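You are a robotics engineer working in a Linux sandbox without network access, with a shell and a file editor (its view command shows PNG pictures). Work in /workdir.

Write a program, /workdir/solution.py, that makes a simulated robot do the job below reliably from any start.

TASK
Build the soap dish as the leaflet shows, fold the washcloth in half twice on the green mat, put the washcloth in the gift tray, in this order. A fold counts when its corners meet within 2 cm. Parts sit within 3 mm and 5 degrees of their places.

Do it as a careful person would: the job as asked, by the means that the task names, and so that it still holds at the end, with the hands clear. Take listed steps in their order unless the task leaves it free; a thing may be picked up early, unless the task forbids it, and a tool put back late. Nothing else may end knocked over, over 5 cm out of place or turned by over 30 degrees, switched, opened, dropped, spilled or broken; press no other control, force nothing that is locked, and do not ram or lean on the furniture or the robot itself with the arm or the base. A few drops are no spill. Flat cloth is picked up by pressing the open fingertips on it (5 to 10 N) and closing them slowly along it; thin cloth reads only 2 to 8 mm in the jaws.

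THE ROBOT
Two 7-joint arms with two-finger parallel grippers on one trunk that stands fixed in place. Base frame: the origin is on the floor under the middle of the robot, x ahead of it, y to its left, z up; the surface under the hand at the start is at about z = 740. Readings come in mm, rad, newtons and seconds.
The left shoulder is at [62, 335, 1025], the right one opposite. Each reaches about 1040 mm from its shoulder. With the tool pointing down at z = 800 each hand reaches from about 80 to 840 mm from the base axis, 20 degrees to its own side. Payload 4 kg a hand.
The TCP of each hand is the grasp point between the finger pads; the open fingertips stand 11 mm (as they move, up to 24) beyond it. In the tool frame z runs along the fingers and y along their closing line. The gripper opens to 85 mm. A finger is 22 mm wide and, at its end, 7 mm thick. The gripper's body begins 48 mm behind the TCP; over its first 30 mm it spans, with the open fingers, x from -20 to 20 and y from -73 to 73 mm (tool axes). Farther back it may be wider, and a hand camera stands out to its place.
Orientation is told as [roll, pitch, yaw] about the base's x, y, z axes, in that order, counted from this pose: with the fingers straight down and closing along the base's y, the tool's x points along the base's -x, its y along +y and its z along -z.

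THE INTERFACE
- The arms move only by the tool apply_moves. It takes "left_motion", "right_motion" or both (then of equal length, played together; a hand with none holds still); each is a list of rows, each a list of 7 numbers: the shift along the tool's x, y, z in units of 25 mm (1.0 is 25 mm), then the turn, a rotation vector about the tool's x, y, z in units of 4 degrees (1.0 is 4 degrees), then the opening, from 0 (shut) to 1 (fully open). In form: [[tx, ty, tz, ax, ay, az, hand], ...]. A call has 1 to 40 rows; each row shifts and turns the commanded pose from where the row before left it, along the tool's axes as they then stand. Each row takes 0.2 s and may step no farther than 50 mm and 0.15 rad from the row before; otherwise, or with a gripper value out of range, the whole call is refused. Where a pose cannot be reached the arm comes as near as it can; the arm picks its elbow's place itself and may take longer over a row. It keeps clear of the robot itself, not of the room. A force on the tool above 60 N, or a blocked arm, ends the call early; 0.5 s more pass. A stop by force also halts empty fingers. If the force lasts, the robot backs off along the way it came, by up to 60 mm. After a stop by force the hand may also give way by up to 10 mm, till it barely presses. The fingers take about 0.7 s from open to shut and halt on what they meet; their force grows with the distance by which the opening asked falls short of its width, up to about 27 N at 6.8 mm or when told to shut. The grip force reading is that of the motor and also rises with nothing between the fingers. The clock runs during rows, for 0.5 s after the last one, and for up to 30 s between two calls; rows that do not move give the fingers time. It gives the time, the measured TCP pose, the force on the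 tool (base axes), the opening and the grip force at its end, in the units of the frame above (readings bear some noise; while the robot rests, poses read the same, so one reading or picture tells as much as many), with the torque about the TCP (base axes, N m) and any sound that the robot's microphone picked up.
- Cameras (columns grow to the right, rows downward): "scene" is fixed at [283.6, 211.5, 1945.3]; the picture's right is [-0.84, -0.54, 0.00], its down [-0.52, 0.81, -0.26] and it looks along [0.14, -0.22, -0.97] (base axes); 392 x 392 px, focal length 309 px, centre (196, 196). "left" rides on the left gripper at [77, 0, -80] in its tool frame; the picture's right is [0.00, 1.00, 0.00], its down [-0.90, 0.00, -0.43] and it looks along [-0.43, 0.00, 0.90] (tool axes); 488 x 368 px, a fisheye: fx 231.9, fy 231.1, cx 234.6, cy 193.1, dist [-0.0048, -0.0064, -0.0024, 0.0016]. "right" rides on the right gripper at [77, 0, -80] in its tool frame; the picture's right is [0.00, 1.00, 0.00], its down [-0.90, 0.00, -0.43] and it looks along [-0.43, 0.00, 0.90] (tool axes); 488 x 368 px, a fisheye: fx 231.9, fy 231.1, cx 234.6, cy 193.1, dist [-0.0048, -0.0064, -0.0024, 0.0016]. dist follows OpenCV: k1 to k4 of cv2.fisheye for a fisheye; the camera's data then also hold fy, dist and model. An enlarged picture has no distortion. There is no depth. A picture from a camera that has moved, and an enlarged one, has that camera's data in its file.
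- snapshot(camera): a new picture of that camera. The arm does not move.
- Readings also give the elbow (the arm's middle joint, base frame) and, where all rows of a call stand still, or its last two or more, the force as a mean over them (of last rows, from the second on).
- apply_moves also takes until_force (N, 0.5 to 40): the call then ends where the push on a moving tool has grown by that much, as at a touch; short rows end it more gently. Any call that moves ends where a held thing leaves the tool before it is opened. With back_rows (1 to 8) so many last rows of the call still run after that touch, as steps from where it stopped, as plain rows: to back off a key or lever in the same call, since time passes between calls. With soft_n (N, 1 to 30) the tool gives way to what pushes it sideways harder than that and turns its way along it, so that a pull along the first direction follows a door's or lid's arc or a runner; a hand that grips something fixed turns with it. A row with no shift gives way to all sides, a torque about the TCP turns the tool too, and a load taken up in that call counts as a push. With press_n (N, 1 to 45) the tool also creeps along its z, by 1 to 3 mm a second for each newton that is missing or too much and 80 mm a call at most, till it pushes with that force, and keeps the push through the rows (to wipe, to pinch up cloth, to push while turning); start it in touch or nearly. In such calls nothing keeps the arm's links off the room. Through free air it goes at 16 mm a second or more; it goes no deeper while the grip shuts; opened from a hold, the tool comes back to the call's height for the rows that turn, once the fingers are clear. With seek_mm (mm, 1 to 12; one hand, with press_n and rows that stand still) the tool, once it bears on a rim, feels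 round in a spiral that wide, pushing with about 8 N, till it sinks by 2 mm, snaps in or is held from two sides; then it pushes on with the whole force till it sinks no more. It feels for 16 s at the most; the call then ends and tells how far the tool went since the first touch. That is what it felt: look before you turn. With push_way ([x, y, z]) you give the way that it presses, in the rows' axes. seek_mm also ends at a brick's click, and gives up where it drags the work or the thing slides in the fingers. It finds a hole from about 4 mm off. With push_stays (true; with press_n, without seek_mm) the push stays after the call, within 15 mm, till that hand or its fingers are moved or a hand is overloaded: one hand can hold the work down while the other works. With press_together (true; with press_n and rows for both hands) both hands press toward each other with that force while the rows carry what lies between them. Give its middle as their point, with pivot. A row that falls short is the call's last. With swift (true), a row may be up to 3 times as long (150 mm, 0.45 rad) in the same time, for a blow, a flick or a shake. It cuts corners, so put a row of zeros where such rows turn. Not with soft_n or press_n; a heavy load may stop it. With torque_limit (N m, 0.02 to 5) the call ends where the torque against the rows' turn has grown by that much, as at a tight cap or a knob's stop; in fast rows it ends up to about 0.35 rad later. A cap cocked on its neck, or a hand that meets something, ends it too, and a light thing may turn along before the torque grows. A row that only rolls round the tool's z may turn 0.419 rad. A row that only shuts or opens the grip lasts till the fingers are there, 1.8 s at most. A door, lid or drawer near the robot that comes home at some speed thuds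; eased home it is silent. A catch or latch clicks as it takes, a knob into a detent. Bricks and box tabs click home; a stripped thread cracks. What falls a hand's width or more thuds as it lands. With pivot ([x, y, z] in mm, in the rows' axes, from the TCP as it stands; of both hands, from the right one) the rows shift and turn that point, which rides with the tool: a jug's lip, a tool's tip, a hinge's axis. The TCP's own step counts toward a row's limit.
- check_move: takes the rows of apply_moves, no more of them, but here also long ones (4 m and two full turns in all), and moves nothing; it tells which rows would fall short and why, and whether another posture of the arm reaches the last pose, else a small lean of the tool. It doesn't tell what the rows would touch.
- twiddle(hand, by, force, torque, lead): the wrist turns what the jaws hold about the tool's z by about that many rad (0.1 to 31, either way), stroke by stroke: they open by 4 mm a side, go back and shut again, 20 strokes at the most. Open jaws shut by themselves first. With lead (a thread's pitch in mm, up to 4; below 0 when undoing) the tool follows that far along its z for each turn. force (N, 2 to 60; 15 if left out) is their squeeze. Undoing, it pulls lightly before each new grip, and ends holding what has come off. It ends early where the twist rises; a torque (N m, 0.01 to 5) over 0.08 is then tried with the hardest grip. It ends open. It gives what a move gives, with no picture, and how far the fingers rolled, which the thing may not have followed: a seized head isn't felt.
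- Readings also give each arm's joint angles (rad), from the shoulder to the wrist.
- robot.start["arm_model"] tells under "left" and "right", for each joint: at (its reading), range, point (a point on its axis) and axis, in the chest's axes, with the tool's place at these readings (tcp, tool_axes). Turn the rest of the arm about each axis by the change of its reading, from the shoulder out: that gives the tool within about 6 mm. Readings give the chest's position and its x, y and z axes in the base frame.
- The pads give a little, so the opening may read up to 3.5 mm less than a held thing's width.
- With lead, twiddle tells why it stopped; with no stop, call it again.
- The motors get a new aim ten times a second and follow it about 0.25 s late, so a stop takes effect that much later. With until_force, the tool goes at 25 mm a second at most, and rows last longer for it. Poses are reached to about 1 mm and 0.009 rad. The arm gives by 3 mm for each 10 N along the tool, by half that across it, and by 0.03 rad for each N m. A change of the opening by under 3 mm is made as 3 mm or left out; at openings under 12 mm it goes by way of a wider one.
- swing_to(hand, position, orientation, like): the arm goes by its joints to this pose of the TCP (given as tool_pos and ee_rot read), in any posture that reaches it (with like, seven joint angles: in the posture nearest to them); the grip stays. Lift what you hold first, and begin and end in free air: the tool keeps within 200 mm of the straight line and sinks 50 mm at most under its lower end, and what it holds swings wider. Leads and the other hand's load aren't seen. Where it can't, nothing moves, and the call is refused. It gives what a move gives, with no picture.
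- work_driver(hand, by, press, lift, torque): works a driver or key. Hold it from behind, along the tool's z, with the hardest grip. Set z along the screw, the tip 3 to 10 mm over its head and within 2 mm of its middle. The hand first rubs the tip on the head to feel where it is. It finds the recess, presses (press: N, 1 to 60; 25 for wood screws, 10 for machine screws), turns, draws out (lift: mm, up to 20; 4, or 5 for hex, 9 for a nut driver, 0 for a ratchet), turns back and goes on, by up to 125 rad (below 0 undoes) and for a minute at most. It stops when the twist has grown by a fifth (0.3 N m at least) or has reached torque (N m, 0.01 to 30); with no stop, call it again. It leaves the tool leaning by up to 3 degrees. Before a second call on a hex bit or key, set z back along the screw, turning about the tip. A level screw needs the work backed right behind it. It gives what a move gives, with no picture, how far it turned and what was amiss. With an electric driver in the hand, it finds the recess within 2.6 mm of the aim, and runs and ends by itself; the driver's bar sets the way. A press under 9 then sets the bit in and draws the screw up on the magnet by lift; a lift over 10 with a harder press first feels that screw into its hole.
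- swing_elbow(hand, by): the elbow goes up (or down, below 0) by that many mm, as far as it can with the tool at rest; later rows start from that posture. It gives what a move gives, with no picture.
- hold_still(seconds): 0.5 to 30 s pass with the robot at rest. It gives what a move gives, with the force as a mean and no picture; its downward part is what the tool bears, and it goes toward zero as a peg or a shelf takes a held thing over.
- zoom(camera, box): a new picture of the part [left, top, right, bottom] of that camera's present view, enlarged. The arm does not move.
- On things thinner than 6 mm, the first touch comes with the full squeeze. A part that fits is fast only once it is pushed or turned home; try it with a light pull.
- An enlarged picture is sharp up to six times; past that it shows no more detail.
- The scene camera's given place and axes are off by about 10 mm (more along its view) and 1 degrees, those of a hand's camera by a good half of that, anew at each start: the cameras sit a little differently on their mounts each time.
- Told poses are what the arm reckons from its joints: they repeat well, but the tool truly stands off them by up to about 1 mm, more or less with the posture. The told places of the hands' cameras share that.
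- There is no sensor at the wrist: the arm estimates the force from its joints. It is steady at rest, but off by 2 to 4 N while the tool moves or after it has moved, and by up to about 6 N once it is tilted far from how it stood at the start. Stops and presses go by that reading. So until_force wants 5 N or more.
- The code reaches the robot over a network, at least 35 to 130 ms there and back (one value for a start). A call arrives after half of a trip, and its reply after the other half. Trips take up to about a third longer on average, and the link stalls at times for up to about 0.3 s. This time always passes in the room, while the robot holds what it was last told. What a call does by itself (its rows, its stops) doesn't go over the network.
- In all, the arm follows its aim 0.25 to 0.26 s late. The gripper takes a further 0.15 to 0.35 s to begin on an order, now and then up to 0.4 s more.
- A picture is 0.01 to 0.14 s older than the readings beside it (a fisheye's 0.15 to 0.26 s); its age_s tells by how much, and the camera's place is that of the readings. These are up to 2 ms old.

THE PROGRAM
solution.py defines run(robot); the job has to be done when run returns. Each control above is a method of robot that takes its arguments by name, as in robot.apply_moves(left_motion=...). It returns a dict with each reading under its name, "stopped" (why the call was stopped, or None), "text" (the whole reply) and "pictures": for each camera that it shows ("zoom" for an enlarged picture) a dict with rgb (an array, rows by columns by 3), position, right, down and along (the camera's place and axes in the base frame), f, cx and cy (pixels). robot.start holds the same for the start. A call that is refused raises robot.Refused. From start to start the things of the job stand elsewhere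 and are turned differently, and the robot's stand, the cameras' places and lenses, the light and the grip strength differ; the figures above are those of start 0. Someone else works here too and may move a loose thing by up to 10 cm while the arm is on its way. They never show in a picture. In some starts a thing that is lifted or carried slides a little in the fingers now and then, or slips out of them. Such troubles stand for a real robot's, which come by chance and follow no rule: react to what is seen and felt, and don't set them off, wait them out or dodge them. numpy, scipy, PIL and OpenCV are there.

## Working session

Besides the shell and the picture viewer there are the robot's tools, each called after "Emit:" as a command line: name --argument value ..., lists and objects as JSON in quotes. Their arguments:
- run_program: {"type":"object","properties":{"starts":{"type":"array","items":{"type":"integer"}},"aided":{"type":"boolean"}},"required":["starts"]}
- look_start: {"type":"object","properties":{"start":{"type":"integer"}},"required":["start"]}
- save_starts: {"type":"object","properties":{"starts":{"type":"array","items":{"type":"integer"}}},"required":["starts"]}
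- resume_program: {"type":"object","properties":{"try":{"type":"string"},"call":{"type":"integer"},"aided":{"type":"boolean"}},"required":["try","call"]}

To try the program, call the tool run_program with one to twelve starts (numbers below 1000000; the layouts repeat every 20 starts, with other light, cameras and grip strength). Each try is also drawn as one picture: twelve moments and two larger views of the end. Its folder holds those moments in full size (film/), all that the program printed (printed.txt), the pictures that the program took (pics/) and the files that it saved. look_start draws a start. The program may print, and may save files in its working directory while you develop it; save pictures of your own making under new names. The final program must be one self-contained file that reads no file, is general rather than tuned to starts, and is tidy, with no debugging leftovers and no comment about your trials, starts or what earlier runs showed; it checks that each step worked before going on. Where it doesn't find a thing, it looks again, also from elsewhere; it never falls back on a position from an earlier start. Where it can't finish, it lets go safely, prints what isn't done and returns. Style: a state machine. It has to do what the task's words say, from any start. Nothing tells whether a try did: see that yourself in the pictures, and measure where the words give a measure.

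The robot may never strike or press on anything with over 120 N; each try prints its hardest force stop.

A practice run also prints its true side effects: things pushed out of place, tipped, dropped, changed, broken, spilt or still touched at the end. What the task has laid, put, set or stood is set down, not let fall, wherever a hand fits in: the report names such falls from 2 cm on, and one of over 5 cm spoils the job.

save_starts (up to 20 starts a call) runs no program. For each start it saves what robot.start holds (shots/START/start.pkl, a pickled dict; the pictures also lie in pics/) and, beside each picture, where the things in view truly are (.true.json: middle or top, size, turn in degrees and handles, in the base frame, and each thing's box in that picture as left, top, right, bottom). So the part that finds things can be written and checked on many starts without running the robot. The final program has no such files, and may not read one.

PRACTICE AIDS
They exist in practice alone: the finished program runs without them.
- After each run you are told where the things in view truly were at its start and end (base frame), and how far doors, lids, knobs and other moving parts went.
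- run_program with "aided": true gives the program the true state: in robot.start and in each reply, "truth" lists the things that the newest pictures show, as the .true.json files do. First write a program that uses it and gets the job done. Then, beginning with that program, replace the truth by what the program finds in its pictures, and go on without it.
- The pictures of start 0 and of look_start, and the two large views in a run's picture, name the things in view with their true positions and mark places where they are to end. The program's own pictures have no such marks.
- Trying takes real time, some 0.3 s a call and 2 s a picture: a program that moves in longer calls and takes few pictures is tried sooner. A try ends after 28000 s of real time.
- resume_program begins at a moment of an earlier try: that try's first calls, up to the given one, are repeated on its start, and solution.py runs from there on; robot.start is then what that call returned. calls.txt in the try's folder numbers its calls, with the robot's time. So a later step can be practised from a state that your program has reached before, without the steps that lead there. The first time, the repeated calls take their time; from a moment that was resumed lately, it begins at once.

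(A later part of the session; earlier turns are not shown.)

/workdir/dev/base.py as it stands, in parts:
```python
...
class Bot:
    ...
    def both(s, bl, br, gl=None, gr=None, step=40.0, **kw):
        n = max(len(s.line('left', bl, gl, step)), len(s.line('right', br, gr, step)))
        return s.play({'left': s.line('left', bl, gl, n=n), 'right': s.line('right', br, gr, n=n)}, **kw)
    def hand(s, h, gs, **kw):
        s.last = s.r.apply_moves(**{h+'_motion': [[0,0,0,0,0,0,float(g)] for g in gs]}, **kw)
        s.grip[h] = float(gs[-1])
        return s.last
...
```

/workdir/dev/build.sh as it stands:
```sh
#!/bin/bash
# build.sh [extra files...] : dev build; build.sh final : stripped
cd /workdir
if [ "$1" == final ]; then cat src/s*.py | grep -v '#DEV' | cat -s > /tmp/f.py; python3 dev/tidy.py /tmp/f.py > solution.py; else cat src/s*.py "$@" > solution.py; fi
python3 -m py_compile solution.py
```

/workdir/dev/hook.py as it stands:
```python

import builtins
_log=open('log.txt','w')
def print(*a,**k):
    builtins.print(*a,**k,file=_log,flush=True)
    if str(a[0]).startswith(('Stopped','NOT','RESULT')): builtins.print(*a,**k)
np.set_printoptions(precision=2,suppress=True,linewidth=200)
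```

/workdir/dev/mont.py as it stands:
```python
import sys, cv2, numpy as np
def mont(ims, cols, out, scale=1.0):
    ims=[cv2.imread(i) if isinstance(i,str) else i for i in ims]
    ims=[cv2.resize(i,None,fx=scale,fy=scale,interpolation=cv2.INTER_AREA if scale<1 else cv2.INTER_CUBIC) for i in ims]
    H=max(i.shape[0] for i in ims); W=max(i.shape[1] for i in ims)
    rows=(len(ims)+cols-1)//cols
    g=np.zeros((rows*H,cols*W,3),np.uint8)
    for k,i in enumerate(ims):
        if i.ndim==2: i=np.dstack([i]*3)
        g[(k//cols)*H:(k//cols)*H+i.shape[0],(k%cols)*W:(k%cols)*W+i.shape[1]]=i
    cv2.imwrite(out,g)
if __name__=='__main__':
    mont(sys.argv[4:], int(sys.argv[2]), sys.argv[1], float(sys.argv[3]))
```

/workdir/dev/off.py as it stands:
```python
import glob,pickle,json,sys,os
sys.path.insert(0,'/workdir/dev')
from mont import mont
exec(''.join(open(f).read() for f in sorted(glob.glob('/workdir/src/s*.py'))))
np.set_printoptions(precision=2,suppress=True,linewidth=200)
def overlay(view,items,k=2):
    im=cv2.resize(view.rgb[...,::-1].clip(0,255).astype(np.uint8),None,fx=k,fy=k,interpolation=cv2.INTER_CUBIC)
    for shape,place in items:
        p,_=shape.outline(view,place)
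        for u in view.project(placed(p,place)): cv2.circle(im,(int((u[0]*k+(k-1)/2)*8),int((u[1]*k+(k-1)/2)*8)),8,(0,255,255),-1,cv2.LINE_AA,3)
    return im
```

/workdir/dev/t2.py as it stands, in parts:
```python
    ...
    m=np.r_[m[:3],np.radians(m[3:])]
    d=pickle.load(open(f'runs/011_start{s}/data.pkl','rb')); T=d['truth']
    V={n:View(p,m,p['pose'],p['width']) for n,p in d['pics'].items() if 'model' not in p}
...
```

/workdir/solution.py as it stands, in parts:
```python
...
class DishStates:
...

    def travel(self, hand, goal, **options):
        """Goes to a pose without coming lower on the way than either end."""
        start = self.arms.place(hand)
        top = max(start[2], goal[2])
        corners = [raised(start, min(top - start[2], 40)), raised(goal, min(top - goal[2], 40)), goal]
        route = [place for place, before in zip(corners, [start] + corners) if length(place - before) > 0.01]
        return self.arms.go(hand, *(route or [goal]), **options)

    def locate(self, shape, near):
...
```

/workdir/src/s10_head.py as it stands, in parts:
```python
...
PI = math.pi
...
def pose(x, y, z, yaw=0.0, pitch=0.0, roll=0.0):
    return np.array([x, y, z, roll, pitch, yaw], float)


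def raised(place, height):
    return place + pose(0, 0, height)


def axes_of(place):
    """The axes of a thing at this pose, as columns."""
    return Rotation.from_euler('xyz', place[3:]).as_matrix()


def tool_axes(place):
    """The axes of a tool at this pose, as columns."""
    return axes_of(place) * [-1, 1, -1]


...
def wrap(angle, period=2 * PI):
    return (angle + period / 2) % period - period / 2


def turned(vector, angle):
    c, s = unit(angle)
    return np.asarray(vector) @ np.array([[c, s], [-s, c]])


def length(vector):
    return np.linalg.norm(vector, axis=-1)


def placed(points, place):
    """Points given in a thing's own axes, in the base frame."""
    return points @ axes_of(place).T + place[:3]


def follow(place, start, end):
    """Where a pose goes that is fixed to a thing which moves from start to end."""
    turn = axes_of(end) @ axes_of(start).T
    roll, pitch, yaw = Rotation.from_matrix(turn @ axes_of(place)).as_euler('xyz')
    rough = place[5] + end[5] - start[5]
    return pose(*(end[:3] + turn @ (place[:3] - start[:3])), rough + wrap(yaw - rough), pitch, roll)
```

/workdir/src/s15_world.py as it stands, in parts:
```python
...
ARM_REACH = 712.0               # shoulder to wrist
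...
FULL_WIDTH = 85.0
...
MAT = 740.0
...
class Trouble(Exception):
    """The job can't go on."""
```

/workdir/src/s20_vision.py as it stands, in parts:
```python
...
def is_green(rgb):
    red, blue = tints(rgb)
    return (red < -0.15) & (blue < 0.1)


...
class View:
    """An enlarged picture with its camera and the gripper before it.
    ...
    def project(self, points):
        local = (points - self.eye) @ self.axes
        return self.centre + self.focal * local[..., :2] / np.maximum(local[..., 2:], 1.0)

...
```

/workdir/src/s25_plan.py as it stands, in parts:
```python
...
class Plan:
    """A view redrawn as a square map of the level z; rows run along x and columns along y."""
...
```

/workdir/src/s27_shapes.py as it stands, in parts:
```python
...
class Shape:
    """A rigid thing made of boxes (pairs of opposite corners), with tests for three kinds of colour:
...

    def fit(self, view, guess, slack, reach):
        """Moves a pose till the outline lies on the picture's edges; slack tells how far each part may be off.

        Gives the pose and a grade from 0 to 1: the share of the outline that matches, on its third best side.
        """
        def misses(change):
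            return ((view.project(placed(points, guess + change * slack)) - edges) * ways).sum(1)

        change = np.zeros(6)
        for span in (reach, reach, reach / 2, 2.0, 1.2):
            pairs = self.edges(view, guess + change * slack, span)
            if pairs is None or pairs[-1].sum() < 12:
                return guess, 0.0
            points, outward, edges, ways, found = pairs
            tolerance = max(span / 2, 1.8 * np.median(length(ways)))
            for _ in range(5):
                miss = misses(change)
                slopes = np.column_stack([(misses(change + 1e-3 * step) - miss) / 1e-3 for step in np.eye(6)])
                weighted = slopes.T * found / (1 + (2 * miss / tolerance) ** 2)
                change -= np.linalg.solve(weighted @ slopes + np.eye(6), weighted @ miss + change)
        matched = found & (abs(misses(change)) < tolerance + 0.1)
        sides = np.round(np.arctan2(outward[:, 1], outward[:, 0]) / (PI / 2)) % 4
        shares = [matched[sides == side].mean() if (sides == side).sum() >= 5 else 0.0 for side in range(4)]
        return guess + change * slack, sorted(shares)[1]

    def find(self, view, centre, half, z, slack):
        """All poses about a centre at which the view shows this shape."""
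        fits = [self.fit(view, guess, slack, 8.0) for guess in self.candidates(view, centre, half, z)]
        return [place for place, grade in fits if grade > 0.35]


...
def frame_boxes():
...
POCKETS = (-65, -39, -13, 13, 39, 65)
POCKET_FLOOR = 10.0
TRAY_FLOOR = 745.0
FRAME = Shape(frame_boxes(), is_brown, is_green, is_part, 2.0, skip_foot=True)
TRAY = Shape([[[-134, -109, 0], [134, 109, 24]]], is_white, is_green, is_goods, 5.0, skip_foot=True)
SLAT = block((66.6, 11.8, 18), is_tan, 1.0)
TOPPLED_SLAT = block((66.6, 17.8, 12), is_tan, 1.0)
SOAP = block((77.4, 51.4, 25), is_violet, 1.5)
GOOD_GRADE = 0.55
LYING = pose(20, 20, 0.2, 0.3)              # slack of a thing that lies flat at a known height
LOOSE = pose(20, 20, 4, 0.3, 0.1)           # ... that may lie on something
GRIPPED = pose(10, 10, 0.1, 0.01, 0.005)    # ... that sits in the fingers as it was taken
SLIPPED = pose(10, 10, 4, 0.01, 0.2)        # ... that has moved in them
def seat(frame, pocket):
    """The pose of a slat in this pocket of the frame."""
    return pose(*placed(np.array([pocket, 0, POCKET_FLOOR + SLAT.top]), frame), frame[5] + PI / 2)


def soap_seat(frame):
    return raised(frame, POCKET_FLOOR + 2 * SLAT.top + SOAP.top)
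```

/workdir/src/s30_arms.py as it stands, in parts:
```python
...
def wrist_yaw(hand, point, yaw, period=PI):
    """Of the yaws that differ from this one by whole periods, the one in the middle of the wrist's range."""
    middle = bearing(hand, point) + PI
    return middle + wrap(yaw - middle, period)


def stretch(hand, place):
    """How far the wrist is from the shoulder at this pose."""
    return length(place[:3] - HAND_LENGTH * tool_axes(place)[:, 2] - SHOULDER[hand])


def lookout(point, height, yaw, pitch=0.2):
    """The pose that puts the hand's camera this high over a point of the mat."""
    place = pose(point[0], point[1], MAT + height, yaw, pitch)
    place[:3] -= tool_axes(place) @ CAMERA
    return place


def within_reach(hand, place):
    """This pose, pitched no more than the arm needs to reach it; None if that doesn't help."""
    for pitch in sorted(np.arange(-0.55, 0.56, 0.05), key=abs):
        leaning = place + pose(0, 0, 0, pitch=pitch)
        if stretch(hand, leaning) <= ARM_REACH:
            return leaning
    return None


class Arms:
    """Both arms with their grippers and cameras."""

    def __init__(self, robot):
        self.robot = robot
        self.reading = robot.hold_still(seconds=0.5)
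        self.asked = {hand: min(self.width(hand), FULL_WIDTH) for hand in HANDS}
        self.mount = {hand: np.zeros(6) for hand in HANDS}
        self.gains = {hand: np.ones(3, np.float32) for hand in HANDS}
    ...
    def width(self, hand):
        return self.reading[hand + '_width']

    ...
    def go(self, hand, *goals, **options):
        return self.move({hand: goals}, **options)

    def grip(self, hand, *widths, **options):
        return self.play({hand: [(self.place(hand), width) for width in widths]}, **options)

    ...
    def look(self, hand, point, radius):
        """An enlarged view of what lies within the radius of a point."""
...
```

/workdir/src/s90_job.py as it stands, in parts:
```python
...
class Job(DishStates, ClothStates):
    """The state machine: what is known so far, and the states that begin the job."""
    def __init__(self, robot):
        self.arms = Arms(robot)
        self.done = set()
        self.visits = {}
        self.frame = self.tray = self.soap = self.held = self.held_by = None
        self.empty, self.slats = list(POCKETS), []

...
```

View /workdir/v/a.png

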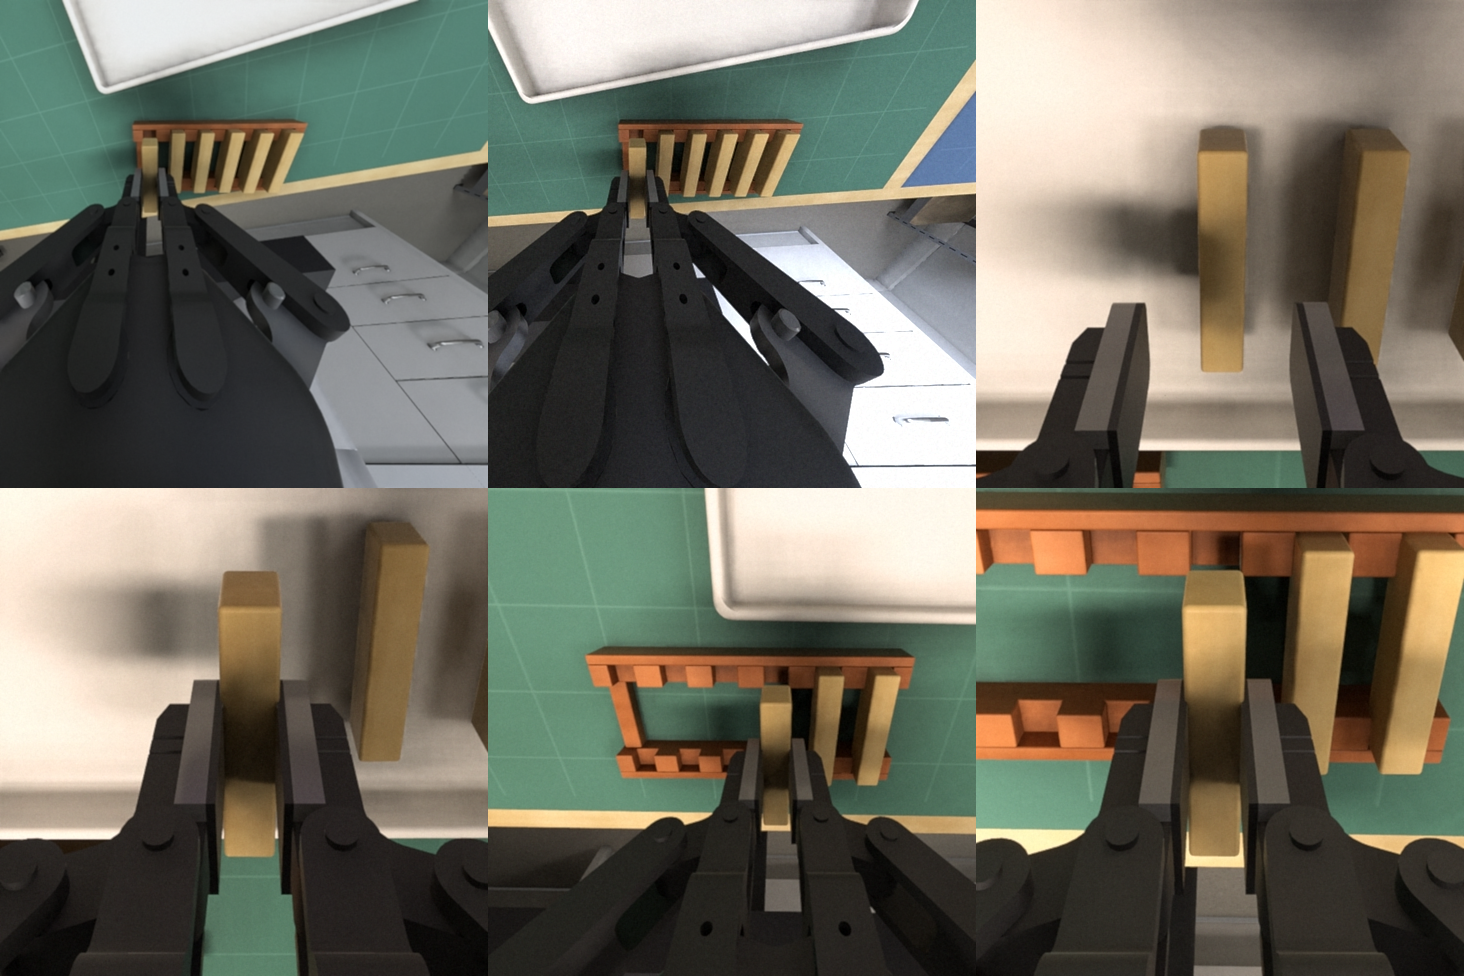

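```bash
cd /workdir && cat >> dev/hook.py <<'EOF'
import pickle
_meta=[]
_look=Arms.look
def _wrapped(self,hand,*a,**k):
    v=_look(self,hand,*a,**k)
    _meta.append(dict(hand=hand,mount=self.mount[hand].copy(),gains=self.gains[hand].copy(),tool=v.tool,width=v.width,truth=self.truth,t=self.reading['t']))
    pickle.dump(_meta,open('meta.pkl','wb')); print('      [view %d]'%(len(_meta)-1))
    return v
Arms.look=_wrapped
EOF
cat >> dev/off.py <<'EOF'
def load(run,start):
    d=f'/workdir/runs/{run}_start{start}'
    files=sorted(glob.glob(d+'/pics/*_zoom.png'),key=lambda f:int(os.path.basename(f).split('_')[0])); meta=pickle.load(open(d+'/meta.pkl','rb'))
    def get(i):
        m=meta[i]; p=json.load(open(files[i][:-4]+'.json')); p['rgb']=cv2.imread(files[i])[...,::-1]
        v=View(p,m['mount'],m['gains'],m['tool'],m['width']); v.truth=m['truth']; v.file=files[i]; return v
    get.n=len(meta); get.meta=meta
    return get
EOF
cat > dev/t3.py <<'EOF'
from off import *
mounts={0:[0.96,2.01,-12.36,.5,-.53,.35],1:[-4.7,-1.49,-1.85,.74,.17,.31],4:[.16,-4.08,1.08,-.47,-.18,.15],10:[-.93,-.16,-2.5,.32,.15,.2]}
F2=Shape(frame_boxes(),is_brown,is_green,is_part,2.0)
for s,m in mounts.items():
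    m=np.r_[m[:3],np.radians(m[3:])]
    d=pickle.load(open(f'runs/011_start{s}/data.pkl','rb')); T=d['truth']
    for n in('over','overw','after'):
        p=d['pics'][n]; v=View(p,m,np.ones(3,np.float32),p['pose'],p['width'])
        t=[t for t in T if 'frame' in t['name']][0]; fr,g=FRAME.fit(v,pose(*t['centre'][:2],MAT,math.radians(t['yaw'])),LYING,5)
        pts,out,edges,ways,found=F2.edges(v,fr,1.5)
        miss=((v.project(placed(pts,fr))-edges)*ways).sum(1)
        o=[]
        for name,sel in(('outer foot',(pts[:,2]<1)&(abs(pts[:,1])>38)),('inner foot',(pts[:,2]<1)&(abs(abs(pts[:,1])-22.2)<.1)),('bar foot',(pts[:,2]<1)&(abs(pts[:,1])<22)),('top',pts[:,2]>8)):
            k=sel&found; o.append('%s %d/%d %.2f±%.2f'%(name,k.sum(),sel.sum(),np.median(miss[k]) if k.any() else 0,miss[k].std() if k.any() else 0))
        print(s,n,*o,sep=' | ')
EOF
python3 dev/t3.py
```

```text
0 | over | outer foot 32/76 0.15±0.09 | inner foot 40/40 0.28±0.06 | bar foot 38/39 0.90±0.31 | top 103/107 -0.02±0.15
0 | overw | outer foot 83/83 0.13±0.62 | inner foot 39/39 0.23±0.12 | bar foot 38/39 1.60±0.27 | top 143/147 -0.05±0.23
0 | after | outer foot 83/83 0.22±0.70 | inner foot 60/61 0.12±0.09 | bar foot 40/41 0.96±0.29 | top 206/214 0.13±0.20
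1 | over | outer foot 1/74 0.42±0.00 | inner foot 40/40 0.28±0.06 | bar foot 22/39 0.95±0.09 | top 97/98 0.01±0.10
1 | overw | outer foot 52/83 1.05±0.39 | inner foot 40/40 0.63±0.23 | bar foot 37/37 1.65±0.38 | top 154/158 0.03±0.24
1 | after | outer foot 81/83 1.50±0.14 | inner foot 60/60 0.52±0.30 | bar foot 40/41 1.31±0.46 | top 224/232 0.07±0.17
4 | over | outer foot 0/71 0.00±0.00 | inner foot 40/40 0.34±0.06 | bar foot 27/35 0.93±0.10 | top 99/100 0.00±0.13
4 | overw | outer foot 34/83 1.07±0.09 | inner foot 40/40 0.44±0.18 | bar foot 36/37 1.61±0.30 | top 153/157 0.03±0.23
4 | after | outer foot 82/83 1.63±0.13 | inner foot 59/61 0.32±0.23 | bar foot 39/40 1.58±0.30 | top 225/227 0.13±0.21
10 | over | outer foot 14/71 0.34±0.09 | inner foot 39/39 0.26±0.07 | bar foot 24/35 0.75±0.07 | top 98/100 0.03±0.13
10 | overw | outer foot 45/83 0.25±0.47 | inner foot 39/39 0.29±0.18 | bar foot 37/39 1.28±0.29 | top 148/152 0.08±0.24
10 | after | outer foot 82/83 1.71±0.73 | inner foot 61/61 0.22±0.20 | bar foot 40/41 1.37±0.36 | top 223/232 0.06±0.18
```

```bash
cd /workdir && python3 - <<'EOF'
s=open('src/s27_shapes.py').read()
s=s.replace('''        Gives the pose and a grade from 0 to 1: the share of the outline that matches, on its third best side.
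''','''        Gives the pose and a grade from 0 to 1: the share of the outline that matches on its third best side
        or, with whole, all round.
''').replace("def fit(self, view, guess, slack, reach):","def fit(self, view, guess, slack, reach, whole=False):").replace("sorted(shares)[1]","matched.mean() if whole else sorted(shares)[1]")
s=s.replace("LOOSE = pose","KNOWN = pose(0.3, 0.3, 0.2, 0.004)           # ... that has just been measured\nLOOSE = pose")
open('src/s27_shapes.py','w').write(s)
EOF
cat > src/s40_dish.py <<'EOF'

# ---------------------------------------------------------------- the soap dish

READY = {'left': pose(430, 230, 1000, PI), 'right': pose(430, -330, 1000, PI)}
PARKED = {'left': pose(330, 400, 1000, PI), 'right': pose(330, -400, 1000, PI)}
CARRY = 776.0                   # a part's underside clears the tray's rim and the other parts
RIM = FRAME.top - POCKET_FLOOR  # how deep the pockets are


def grasp_pose(part, yaw, depth):
    """The right tool's pose with its TCP this far behind the part's middle, leaning if it has to reach."""
    grasp = within_reach('right', pose(*part[:2], part[2] + depth, wrist_yaw('right', part, yaw)))
    grasp[:3] = part[:3] - depth * tool_axes(grasp)[:, 2]
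    return grasp


class DishStates:
    """The states that build the dish, all with the right hand. Each returns the next state."""

    def scan(self, spots, height):
        """Views from over these spots, one after the other."""
        for spot in spots:
            place = lookout([max(spot[0], 350), spot[1]], height, PI)
            if stretch('right', place) < ARM_REACH + 10:
                self.arms.travel('right', place, width=None if self.holding else FULL_WIDTH, rest=2)
                yield self.arms.look('right', [*spot, MAT], 1.1 * height)

    def locate(self, shape, near):
        """Finds the frame or the tray on the mat, looking first where it was last seen."""
        spots = ([] if near is None else [near[:2]]) + [(x, y) for x in (560, 400, 700) for y in (-280, -80, -450)]
        for view in self.scan(spots, 340 if shape is TRAY else 280):
            found = shape.find(view, view.eye, 330, MAT, LYING)
            if found:
                return found[0]
        raise Trouble('the tray was not found' if shape is TRAY else 'the frame was not found')

    def is_seated(self, view, pocket):
        goal = seat(self.frame, pocket)
        slat, grade = SLAT.fit(view, goal, LYING, 2.5)
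        if grade > 0.2: print('    seated?', pocket, ((slat - goal)[:3] @ axes_of(goal)).round(1), '%.2f' % grade)  #DEV
        return grade > GOOD_GRADE and length(slat[:2] - goal[:2]) < 1.8 and abs(slat[5] - goal[5]) < 0.04

    def view_frame(self):
        """Measures the frame from straight above, searching for it if it has been moved."""
        for _ in range(3):
            place = lookout(self.frame, 170, wrist_yaw('right', self.frame, self.frame[5] + PI / 2), 0.05)
            self.arms.travel('right', place, width=None if self.holding else 60, rest=2)
            view = self.arms.look('right', raised(self.frame, 20), 110)
            frame, grade = FRAME.fit(view, self.frame, LYING, 6.0)
            print('    frame', (frame - self.frame)[[0, 1, 2]].round(1), 'grade %.2f' % grade)  #DEV
            if grade > GOOD_GRADE:
                self.frame = frame
                return view
            self.frame = self.locate(FRAME, self.frame)
        raise Trouble('the frame could not be measured')

    def inspect_dish(self):
        """Looks at the dish and goes on with whatever it lacks."""
        view = self.view_frame()
        goal = soap_seat(self.frame)
        soap, grade = SOAP.fit(view, goal, LYING, 10.0)
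        if grade > GOOD_GRADE and not self.empty:
            print('    soap', (soap - goal).round(2), grade)  #DEV
            if length(soap[:2] - goal[:2]) < 1.8 and abs(soap[5] - goal[5]) < 0.05:
                self.done.add('dish')
                return self.find_cloth
            self.soap = soap
            return self.pick_soap
        self.empty = [pocket for pocket in POCKETS if not self.is_seated(view, pocket)]
        self.slats = self.loose_slats(view, self.frame, 110) + self.slats
        return self.pick_slat if self.empty else self.find_soap

    def loose_slats(self, view, centre, half):
        seats = [seat(self.frame, pocket) for pocket in POCKETS if pocket not in self.empty]
        found = SLAT.find(view, centre, half, TRAY_FLOOR + 7, LOOSE)
        return [slat for slat in found if all(length(slat[:2] - other[:2]) > 8 for other in seats + self.slats)]

    def part_spots(self):
        """Where to look for a loose part: the tray, the frame, then farther round them."""
        middle = (self.tray[:2] + self.frame[:2]) / 2
        around = [middle + offset for offset in ([0, 0], [0, 200], [0, -200], [230, 0], [-120, 170], [-120, -170])]
        return [self.tray[:2], self.frame[:2] + [30, 0]] + around

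    def find_slats(self):
        self.slats = []
        for view in self.scan(self.part_spots(), 230):
            self.slats = self.loose_slats(view, view.eye, 220)
            if self.slats:
                print('    slats', len(self.slats))  #DEV
                return self.pick_slat
        raise Trouble('a slat was not found')

    def close_look(self, shapes, rough, yaw, width):
        """Hovers over a part and gives its shape and exact pose; both are None if it isn't there any more."""
        self.arms.travel('right', grasp_pose(rough, yaw, 64), width=width, rest=2)
        view = self.arms.look('right', rough, 65)
        shape, place, grade = max(((shape, *shape.fit(view, rough, LOOSE, 7.0)) for shape in shapes),
                                  key=lambda fit: fit[2])
        print('    close', '%.2f' % grade, place.round(2))  #DEV
        if grade < GOOD_GRADE:
            return None, None
        floor = TRAY_FLOOR if self.over_tray(place) else MAT
        if abs(place[2] - shape.top - floor) < 4.5 and abs(place[4]) < 0.06:
            place = shape.fit(view, pose(*place[:2], floor + shape.top, place[5]), LYING, 3.0)[0]
        return shape, place

    def over_tray(self, point):
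        return (abs(turned(point[:2] - self.tray[:2], -self.tray[5])) < TRAY.boxes[0, 1, :2]).all()

    def take(self, shape, part, grasp, size):
        """Goes down round a part, shuts the fingers on it and lifts it. Tells whether they hold it."""
        arms, opening = self.arms, self.arms.asked['right']
        arms.go('right', raised(grasp, 26), raised(grasp, 14), step=20)
        arms.go('right', grasp, step=4, until_force=8)
        arms.grip('right', 0)
        print('    take', (arms.place('right')[2] - grasp[2]).round(1), arms.width('right'))  #DEV
        self.holding = shape, size
        if not self.still_holds():
            arms.grip('right', opening)
            arms.go('right', raised(grasp, 50))
            return False
        self.held, self.held_by, self.misses = part, arms.place('right'), 0
        arms.go('right', raised(self.held_by, max(CARRY + shape.top - part[2], 15)), step=15, rest=2)
        return self.still_holds()

    def still_holds(self):
        if self.holding and abs(self.arms.width('right') - self.holding[1]) > 3.5:
            print('    LOST', self.arms.width('right'))  #DEV
            self.holding = None
        return self.holding is not None

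    def let_go(self, gap, rise):
        """Opens the fingers by a gap and draws them straight up."""
        self.arms.grip('right', min(self.arms.width('right') + gap, FULL_WIDTH))
        self.holding = None
        self.arms.go('right', raised(self.arms.place('right'), rise), step=15)

    def measure_held(self):
        """Sees how the part sits in the fingers now. Tells whether that was plain to see."""
        shape, tool = self.holding[0], self.arms.place('right')
        expected = follow(self.held, self.held_by, tool)
        view = self.arms.look('right', expected, shape.boxes.max() + 16)
        place, grade = shape.fit(view, expected, GRIPPED, 4.0)
        print('    held', ((place - expected)[:3] @ axes_of(expected)).round(1), '%.2f' % grade)  #DEV
        if grade < 0.8:
            slipped, slipped_grade = shape.fit(view, expected, SLIPPED, 14.0)
            print('    slipped?', ((slipped - expected)[:3] @ axes_of(expected)).round(1), slipped[4].round(2), '%.2f' % slipped_grade)  #DEV
            if slipped_grade > grade + 0.25:
                place, grade = slipped, slipped_grade
        if grade > 0.4:
            self.held, self.held_by = place, tool
        return grade > 0.4

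    def tool_for(self, goal):
        """The tool's pose that brings the held part to the goal, or to the goal turned end for end."""
        tool = follow(self.held_by, self.held, goal)
        return follow(self.held_by, self.held, goal + pose(0, 0, 0, wrist_yaw('right', tool, tool[5]) - tool[5]))

    def line_up(self, place_in):
        """Brings the held part over its place in the frame and measures both. Gives the tool's pose for
        setting it down, or None if the part is lost or sits badly in the fingers.
        """
        arms = self.arms
        for _ in range(3):
            goal = place_in(self.frame)
            over = raised(self.tool_for(goal), max(CARRY + self.holding[0].top - goal[2], 14))
            arms.travel('right', raised(over, 8), step=30)
            arms.go('right', over, rest=2)
            if not self.still_holds():
                return None
            view = arms.look('right', (2 * goal + self.frame) / 3, 85)
            frame, grade = FRAME.fit(view, self.frame, KNOWN, 2.0, whole=True)
            print('    frame', (frame - self.frame)[[0, 1, 2]].round(1), 'grade %.2f' % grade)  #DEV
            if grade > GOOD_GRADE:
                if not self.measure_held() or abs(self.held[4] - self.held_by[4]) > 0.7:
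                    return None
                return self.tool_for(place_in(frame))
            self.view_frame()
        return None

    def pick_slat(self):
        if not self.slats:
            return self.find_slats
        rough = self.slats.pop(0)
        shape, slat = self.close_look([SLAT, TOPPLED_SLAT], rough, rough[5], 30)
        if shape is None:
            return self.find_slats
        if shape is TOPPLED_SLAT:
            self.slats.insert(0, slat)
            return self.stand_slat_up
        if not self.take(SLAT, slat, grasp_pose(slat, slat[5], 26), 12):
            return self.find_slats
        self.measure_held()
        return self.set_slat

    def set_slat(self):
        """Lowers the slat into the first empty pocket; if it meets the rim, aims anew and then feels for it."""
        arms, pocket = self.arms, self.empty[0]
        goal = self.line_up(lambda frame: seat(frame, pocket))
        if goal is None or self.misses > 2:
            return self.put_aside
        print('    correction', (goal - arms.place('right')).round(2))  #DEV
        arms.go('right', raised(goal, 17), raised(goal, RIM + 3), step=10)
        arms.go('right', raised(goal, -2), step=1.7, until_force=5)
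        short = arms.place('right')[2] - goal[2]
        print('    short by', (arms.place('right') - goal).round(1)[:3], arms.reading['right_contact_force'])  #DEV
        if short > 2.5 and self.misses:
            arms.grip('right', 0, 0, 0, 0, press_n=6, seek_mm=3)
            short = arms.place('right')[2] - goal[2]
            print('    sought', (arms.place('right') - goal).round(1)[:3])  #DEV
        if short > 2.5:
            self.misses += 1
            arms.go('right', raised(goal, 20), step=10)
            return self.set_slat
        self.let_go(4, 30)
        return self.inspect_dish

    def bare_spot(self):
        """A pose on the mat, to the left of the dish and the tray, with nothing near it."""
        spots = [self.frame[:2] + [70, side] for side in (190, 260, 330)]
        for view in self.scan(spots, 230):
            plan = Plan(view, view.eye, 130, MAT, 2.0)
            room = cv2.distanceTransform(is_green(plan.rgb).astype(np.uint8), cv2.DIST_L2, 3) * plan.grain
            if room.max() > 70:
                free = plan.xy[room > 70]
                return pose(*free[length(free - self.frame[:2]).argmin()], MAT)
        raise Trouble('there is no room to put a part aside')

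    def put_aside(self):
        """Sets a part that sits badly in the fingers down on the mat, to be taken anew."""
        if self.still_holds():
            shape = self.holding[0]
            goal = self.tool_for(raised(self.bare_spot(), shape.top))
            self.arms.travel('right', raised(goal, 40))
            self.arms.go('right', raised(goal, -8), step=3, until_force=6)
            self.let_go(14, 40)
            self.aside = goal[:2]
        self.slats = []
        return self.inspect_dish

    def stand_slat_up(self):
        raise Trouble('toppled')

    def find_soap(self):
        for view in self.scan(self.part_spots(), 230):
            found = SOAP.find(view, view.eye, 220, TRAY_FLOOR + SOAP.top, LOOSE)
            if found:
                self.soap = found[0]
                return self.pick_soap
        raise Trouble('the soap was not found')

    def pick_soap(self):
        """Takes the soap by its long sides, or by its ends if the hand has to lean to reach it."""
        across = grasp_pose(self.soap, self.soap[5], 64)
        turn, size = (0, 52) if abs(across[4]) < 0.2 and stretch('right', across) < ARM_REACH + 8 else (PI / 2, 78)
        shape, soap = self.close_look([SOAP], self.soap, self.soap[5] + turn, min(size + 24, FULL_WIDTH))
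        if shape is None or not self.take(SOAP, soap, grasp_pose(soap, soap[5] + turn, 16), size):
            return self.find_soap
        self.measure_held()
        return self.set_soap

    def set_soap(self):
        goal = self.line_up(soap_seat)
        if goal is None:
            return self.put_aside
        self.arms.go('right', raised(goal, 6), step=10)
        self.arms.go('right', raised(goal, -4), step=1.7, until_force=5)
        print('    short by', (self.arms.place('right') - goal).round(1)[:3], self.arms.reading['right_contact_force'])  #DEV
        self.let_go(12, 40)
        return self.inspect_dish

EOF
python3 - <<'EOF'
s=open('src/s30_arms.py').read()
a=s.index('def within_reach'); b=s.index('class Arms')
s=s[:a]+'''def within_reach(hand, place):
    """This pose, pitched no more than the arm needs to reach it, or as helps most."""
    options = [place + pose(0, 0, 0, pitch=pitch) for pitch in sorted(np.arange(-11, 12) * 0.05, key=abs)]
    return min(options, key=lambda option: max(stretch(hand, option), ARM_REACH))


'''+s[b:]
s=s.replace('''    def grip(self''','''    def travel(self, hand, goal, **options):
        """Goes to a pose, rising first if it lies higher and coming down last if it lies lower."""
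        start = self.place(hand)
        climb = goal[2] - start[2]
        corner = raised(start, min(climb, 40)) if climb > 0 else raised(goal, min(-climb, 40))
        return self.go(hand, corner, goal, **options)

    def grip(self''')
open('src/s30_arms.py','w').write(s)
s=open('src/s90_job.py').read()
s=s.replace("self.held = self.held_by = None","self.holding = self.held = self.held_by = None").replace("self.empty, self.slats = list(POCKETS), []","self.empty, self.slats, self.misses = list(POCKETS), [], 0").replace("> 16:","> 24:")
open('src/s90_job.py','w').write(s)
s=open('dev/hook.py').read()
s+='''
def _dish_result(job):
    T=[]
    for h,c in (('right',job.frame),):
        job.arms.travel('right',lookout(c,250,PI),rest=1); job.arms.look('right',c,200); T=job.arms.truth or []
    fr=[t for t in T if 'frame' in t['name']]
    if not fr: return
    f=pose(*fr[0]['centre'][:2],MAT,math.radians(fr[0]['yaw'])); o=[]
    for t in T:
        if t['name']=='wooden slat' or 'soap bar' in t['name']:
            l=(np.array(t['centre'])-f[:3])@axes_of(f); o.append((round(l[0]),round(l[1]),round(l[2]),t['tilt'],round(wrap(t['yaw']-fr[0]['yaw'],90))))
    print('RESULT',sorted(o),job.visits)
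'''
open('dev/hook.py','w').write(s)
EOF
cat > dev/e4.py <<'EOF'
def run(robot):
    j=Job(robot); j.run()
    if not j.holding: _dish_result(j)
EOF
dev/build.sh dev/hook.py dev/e4.py
```

```text
(no output)
```

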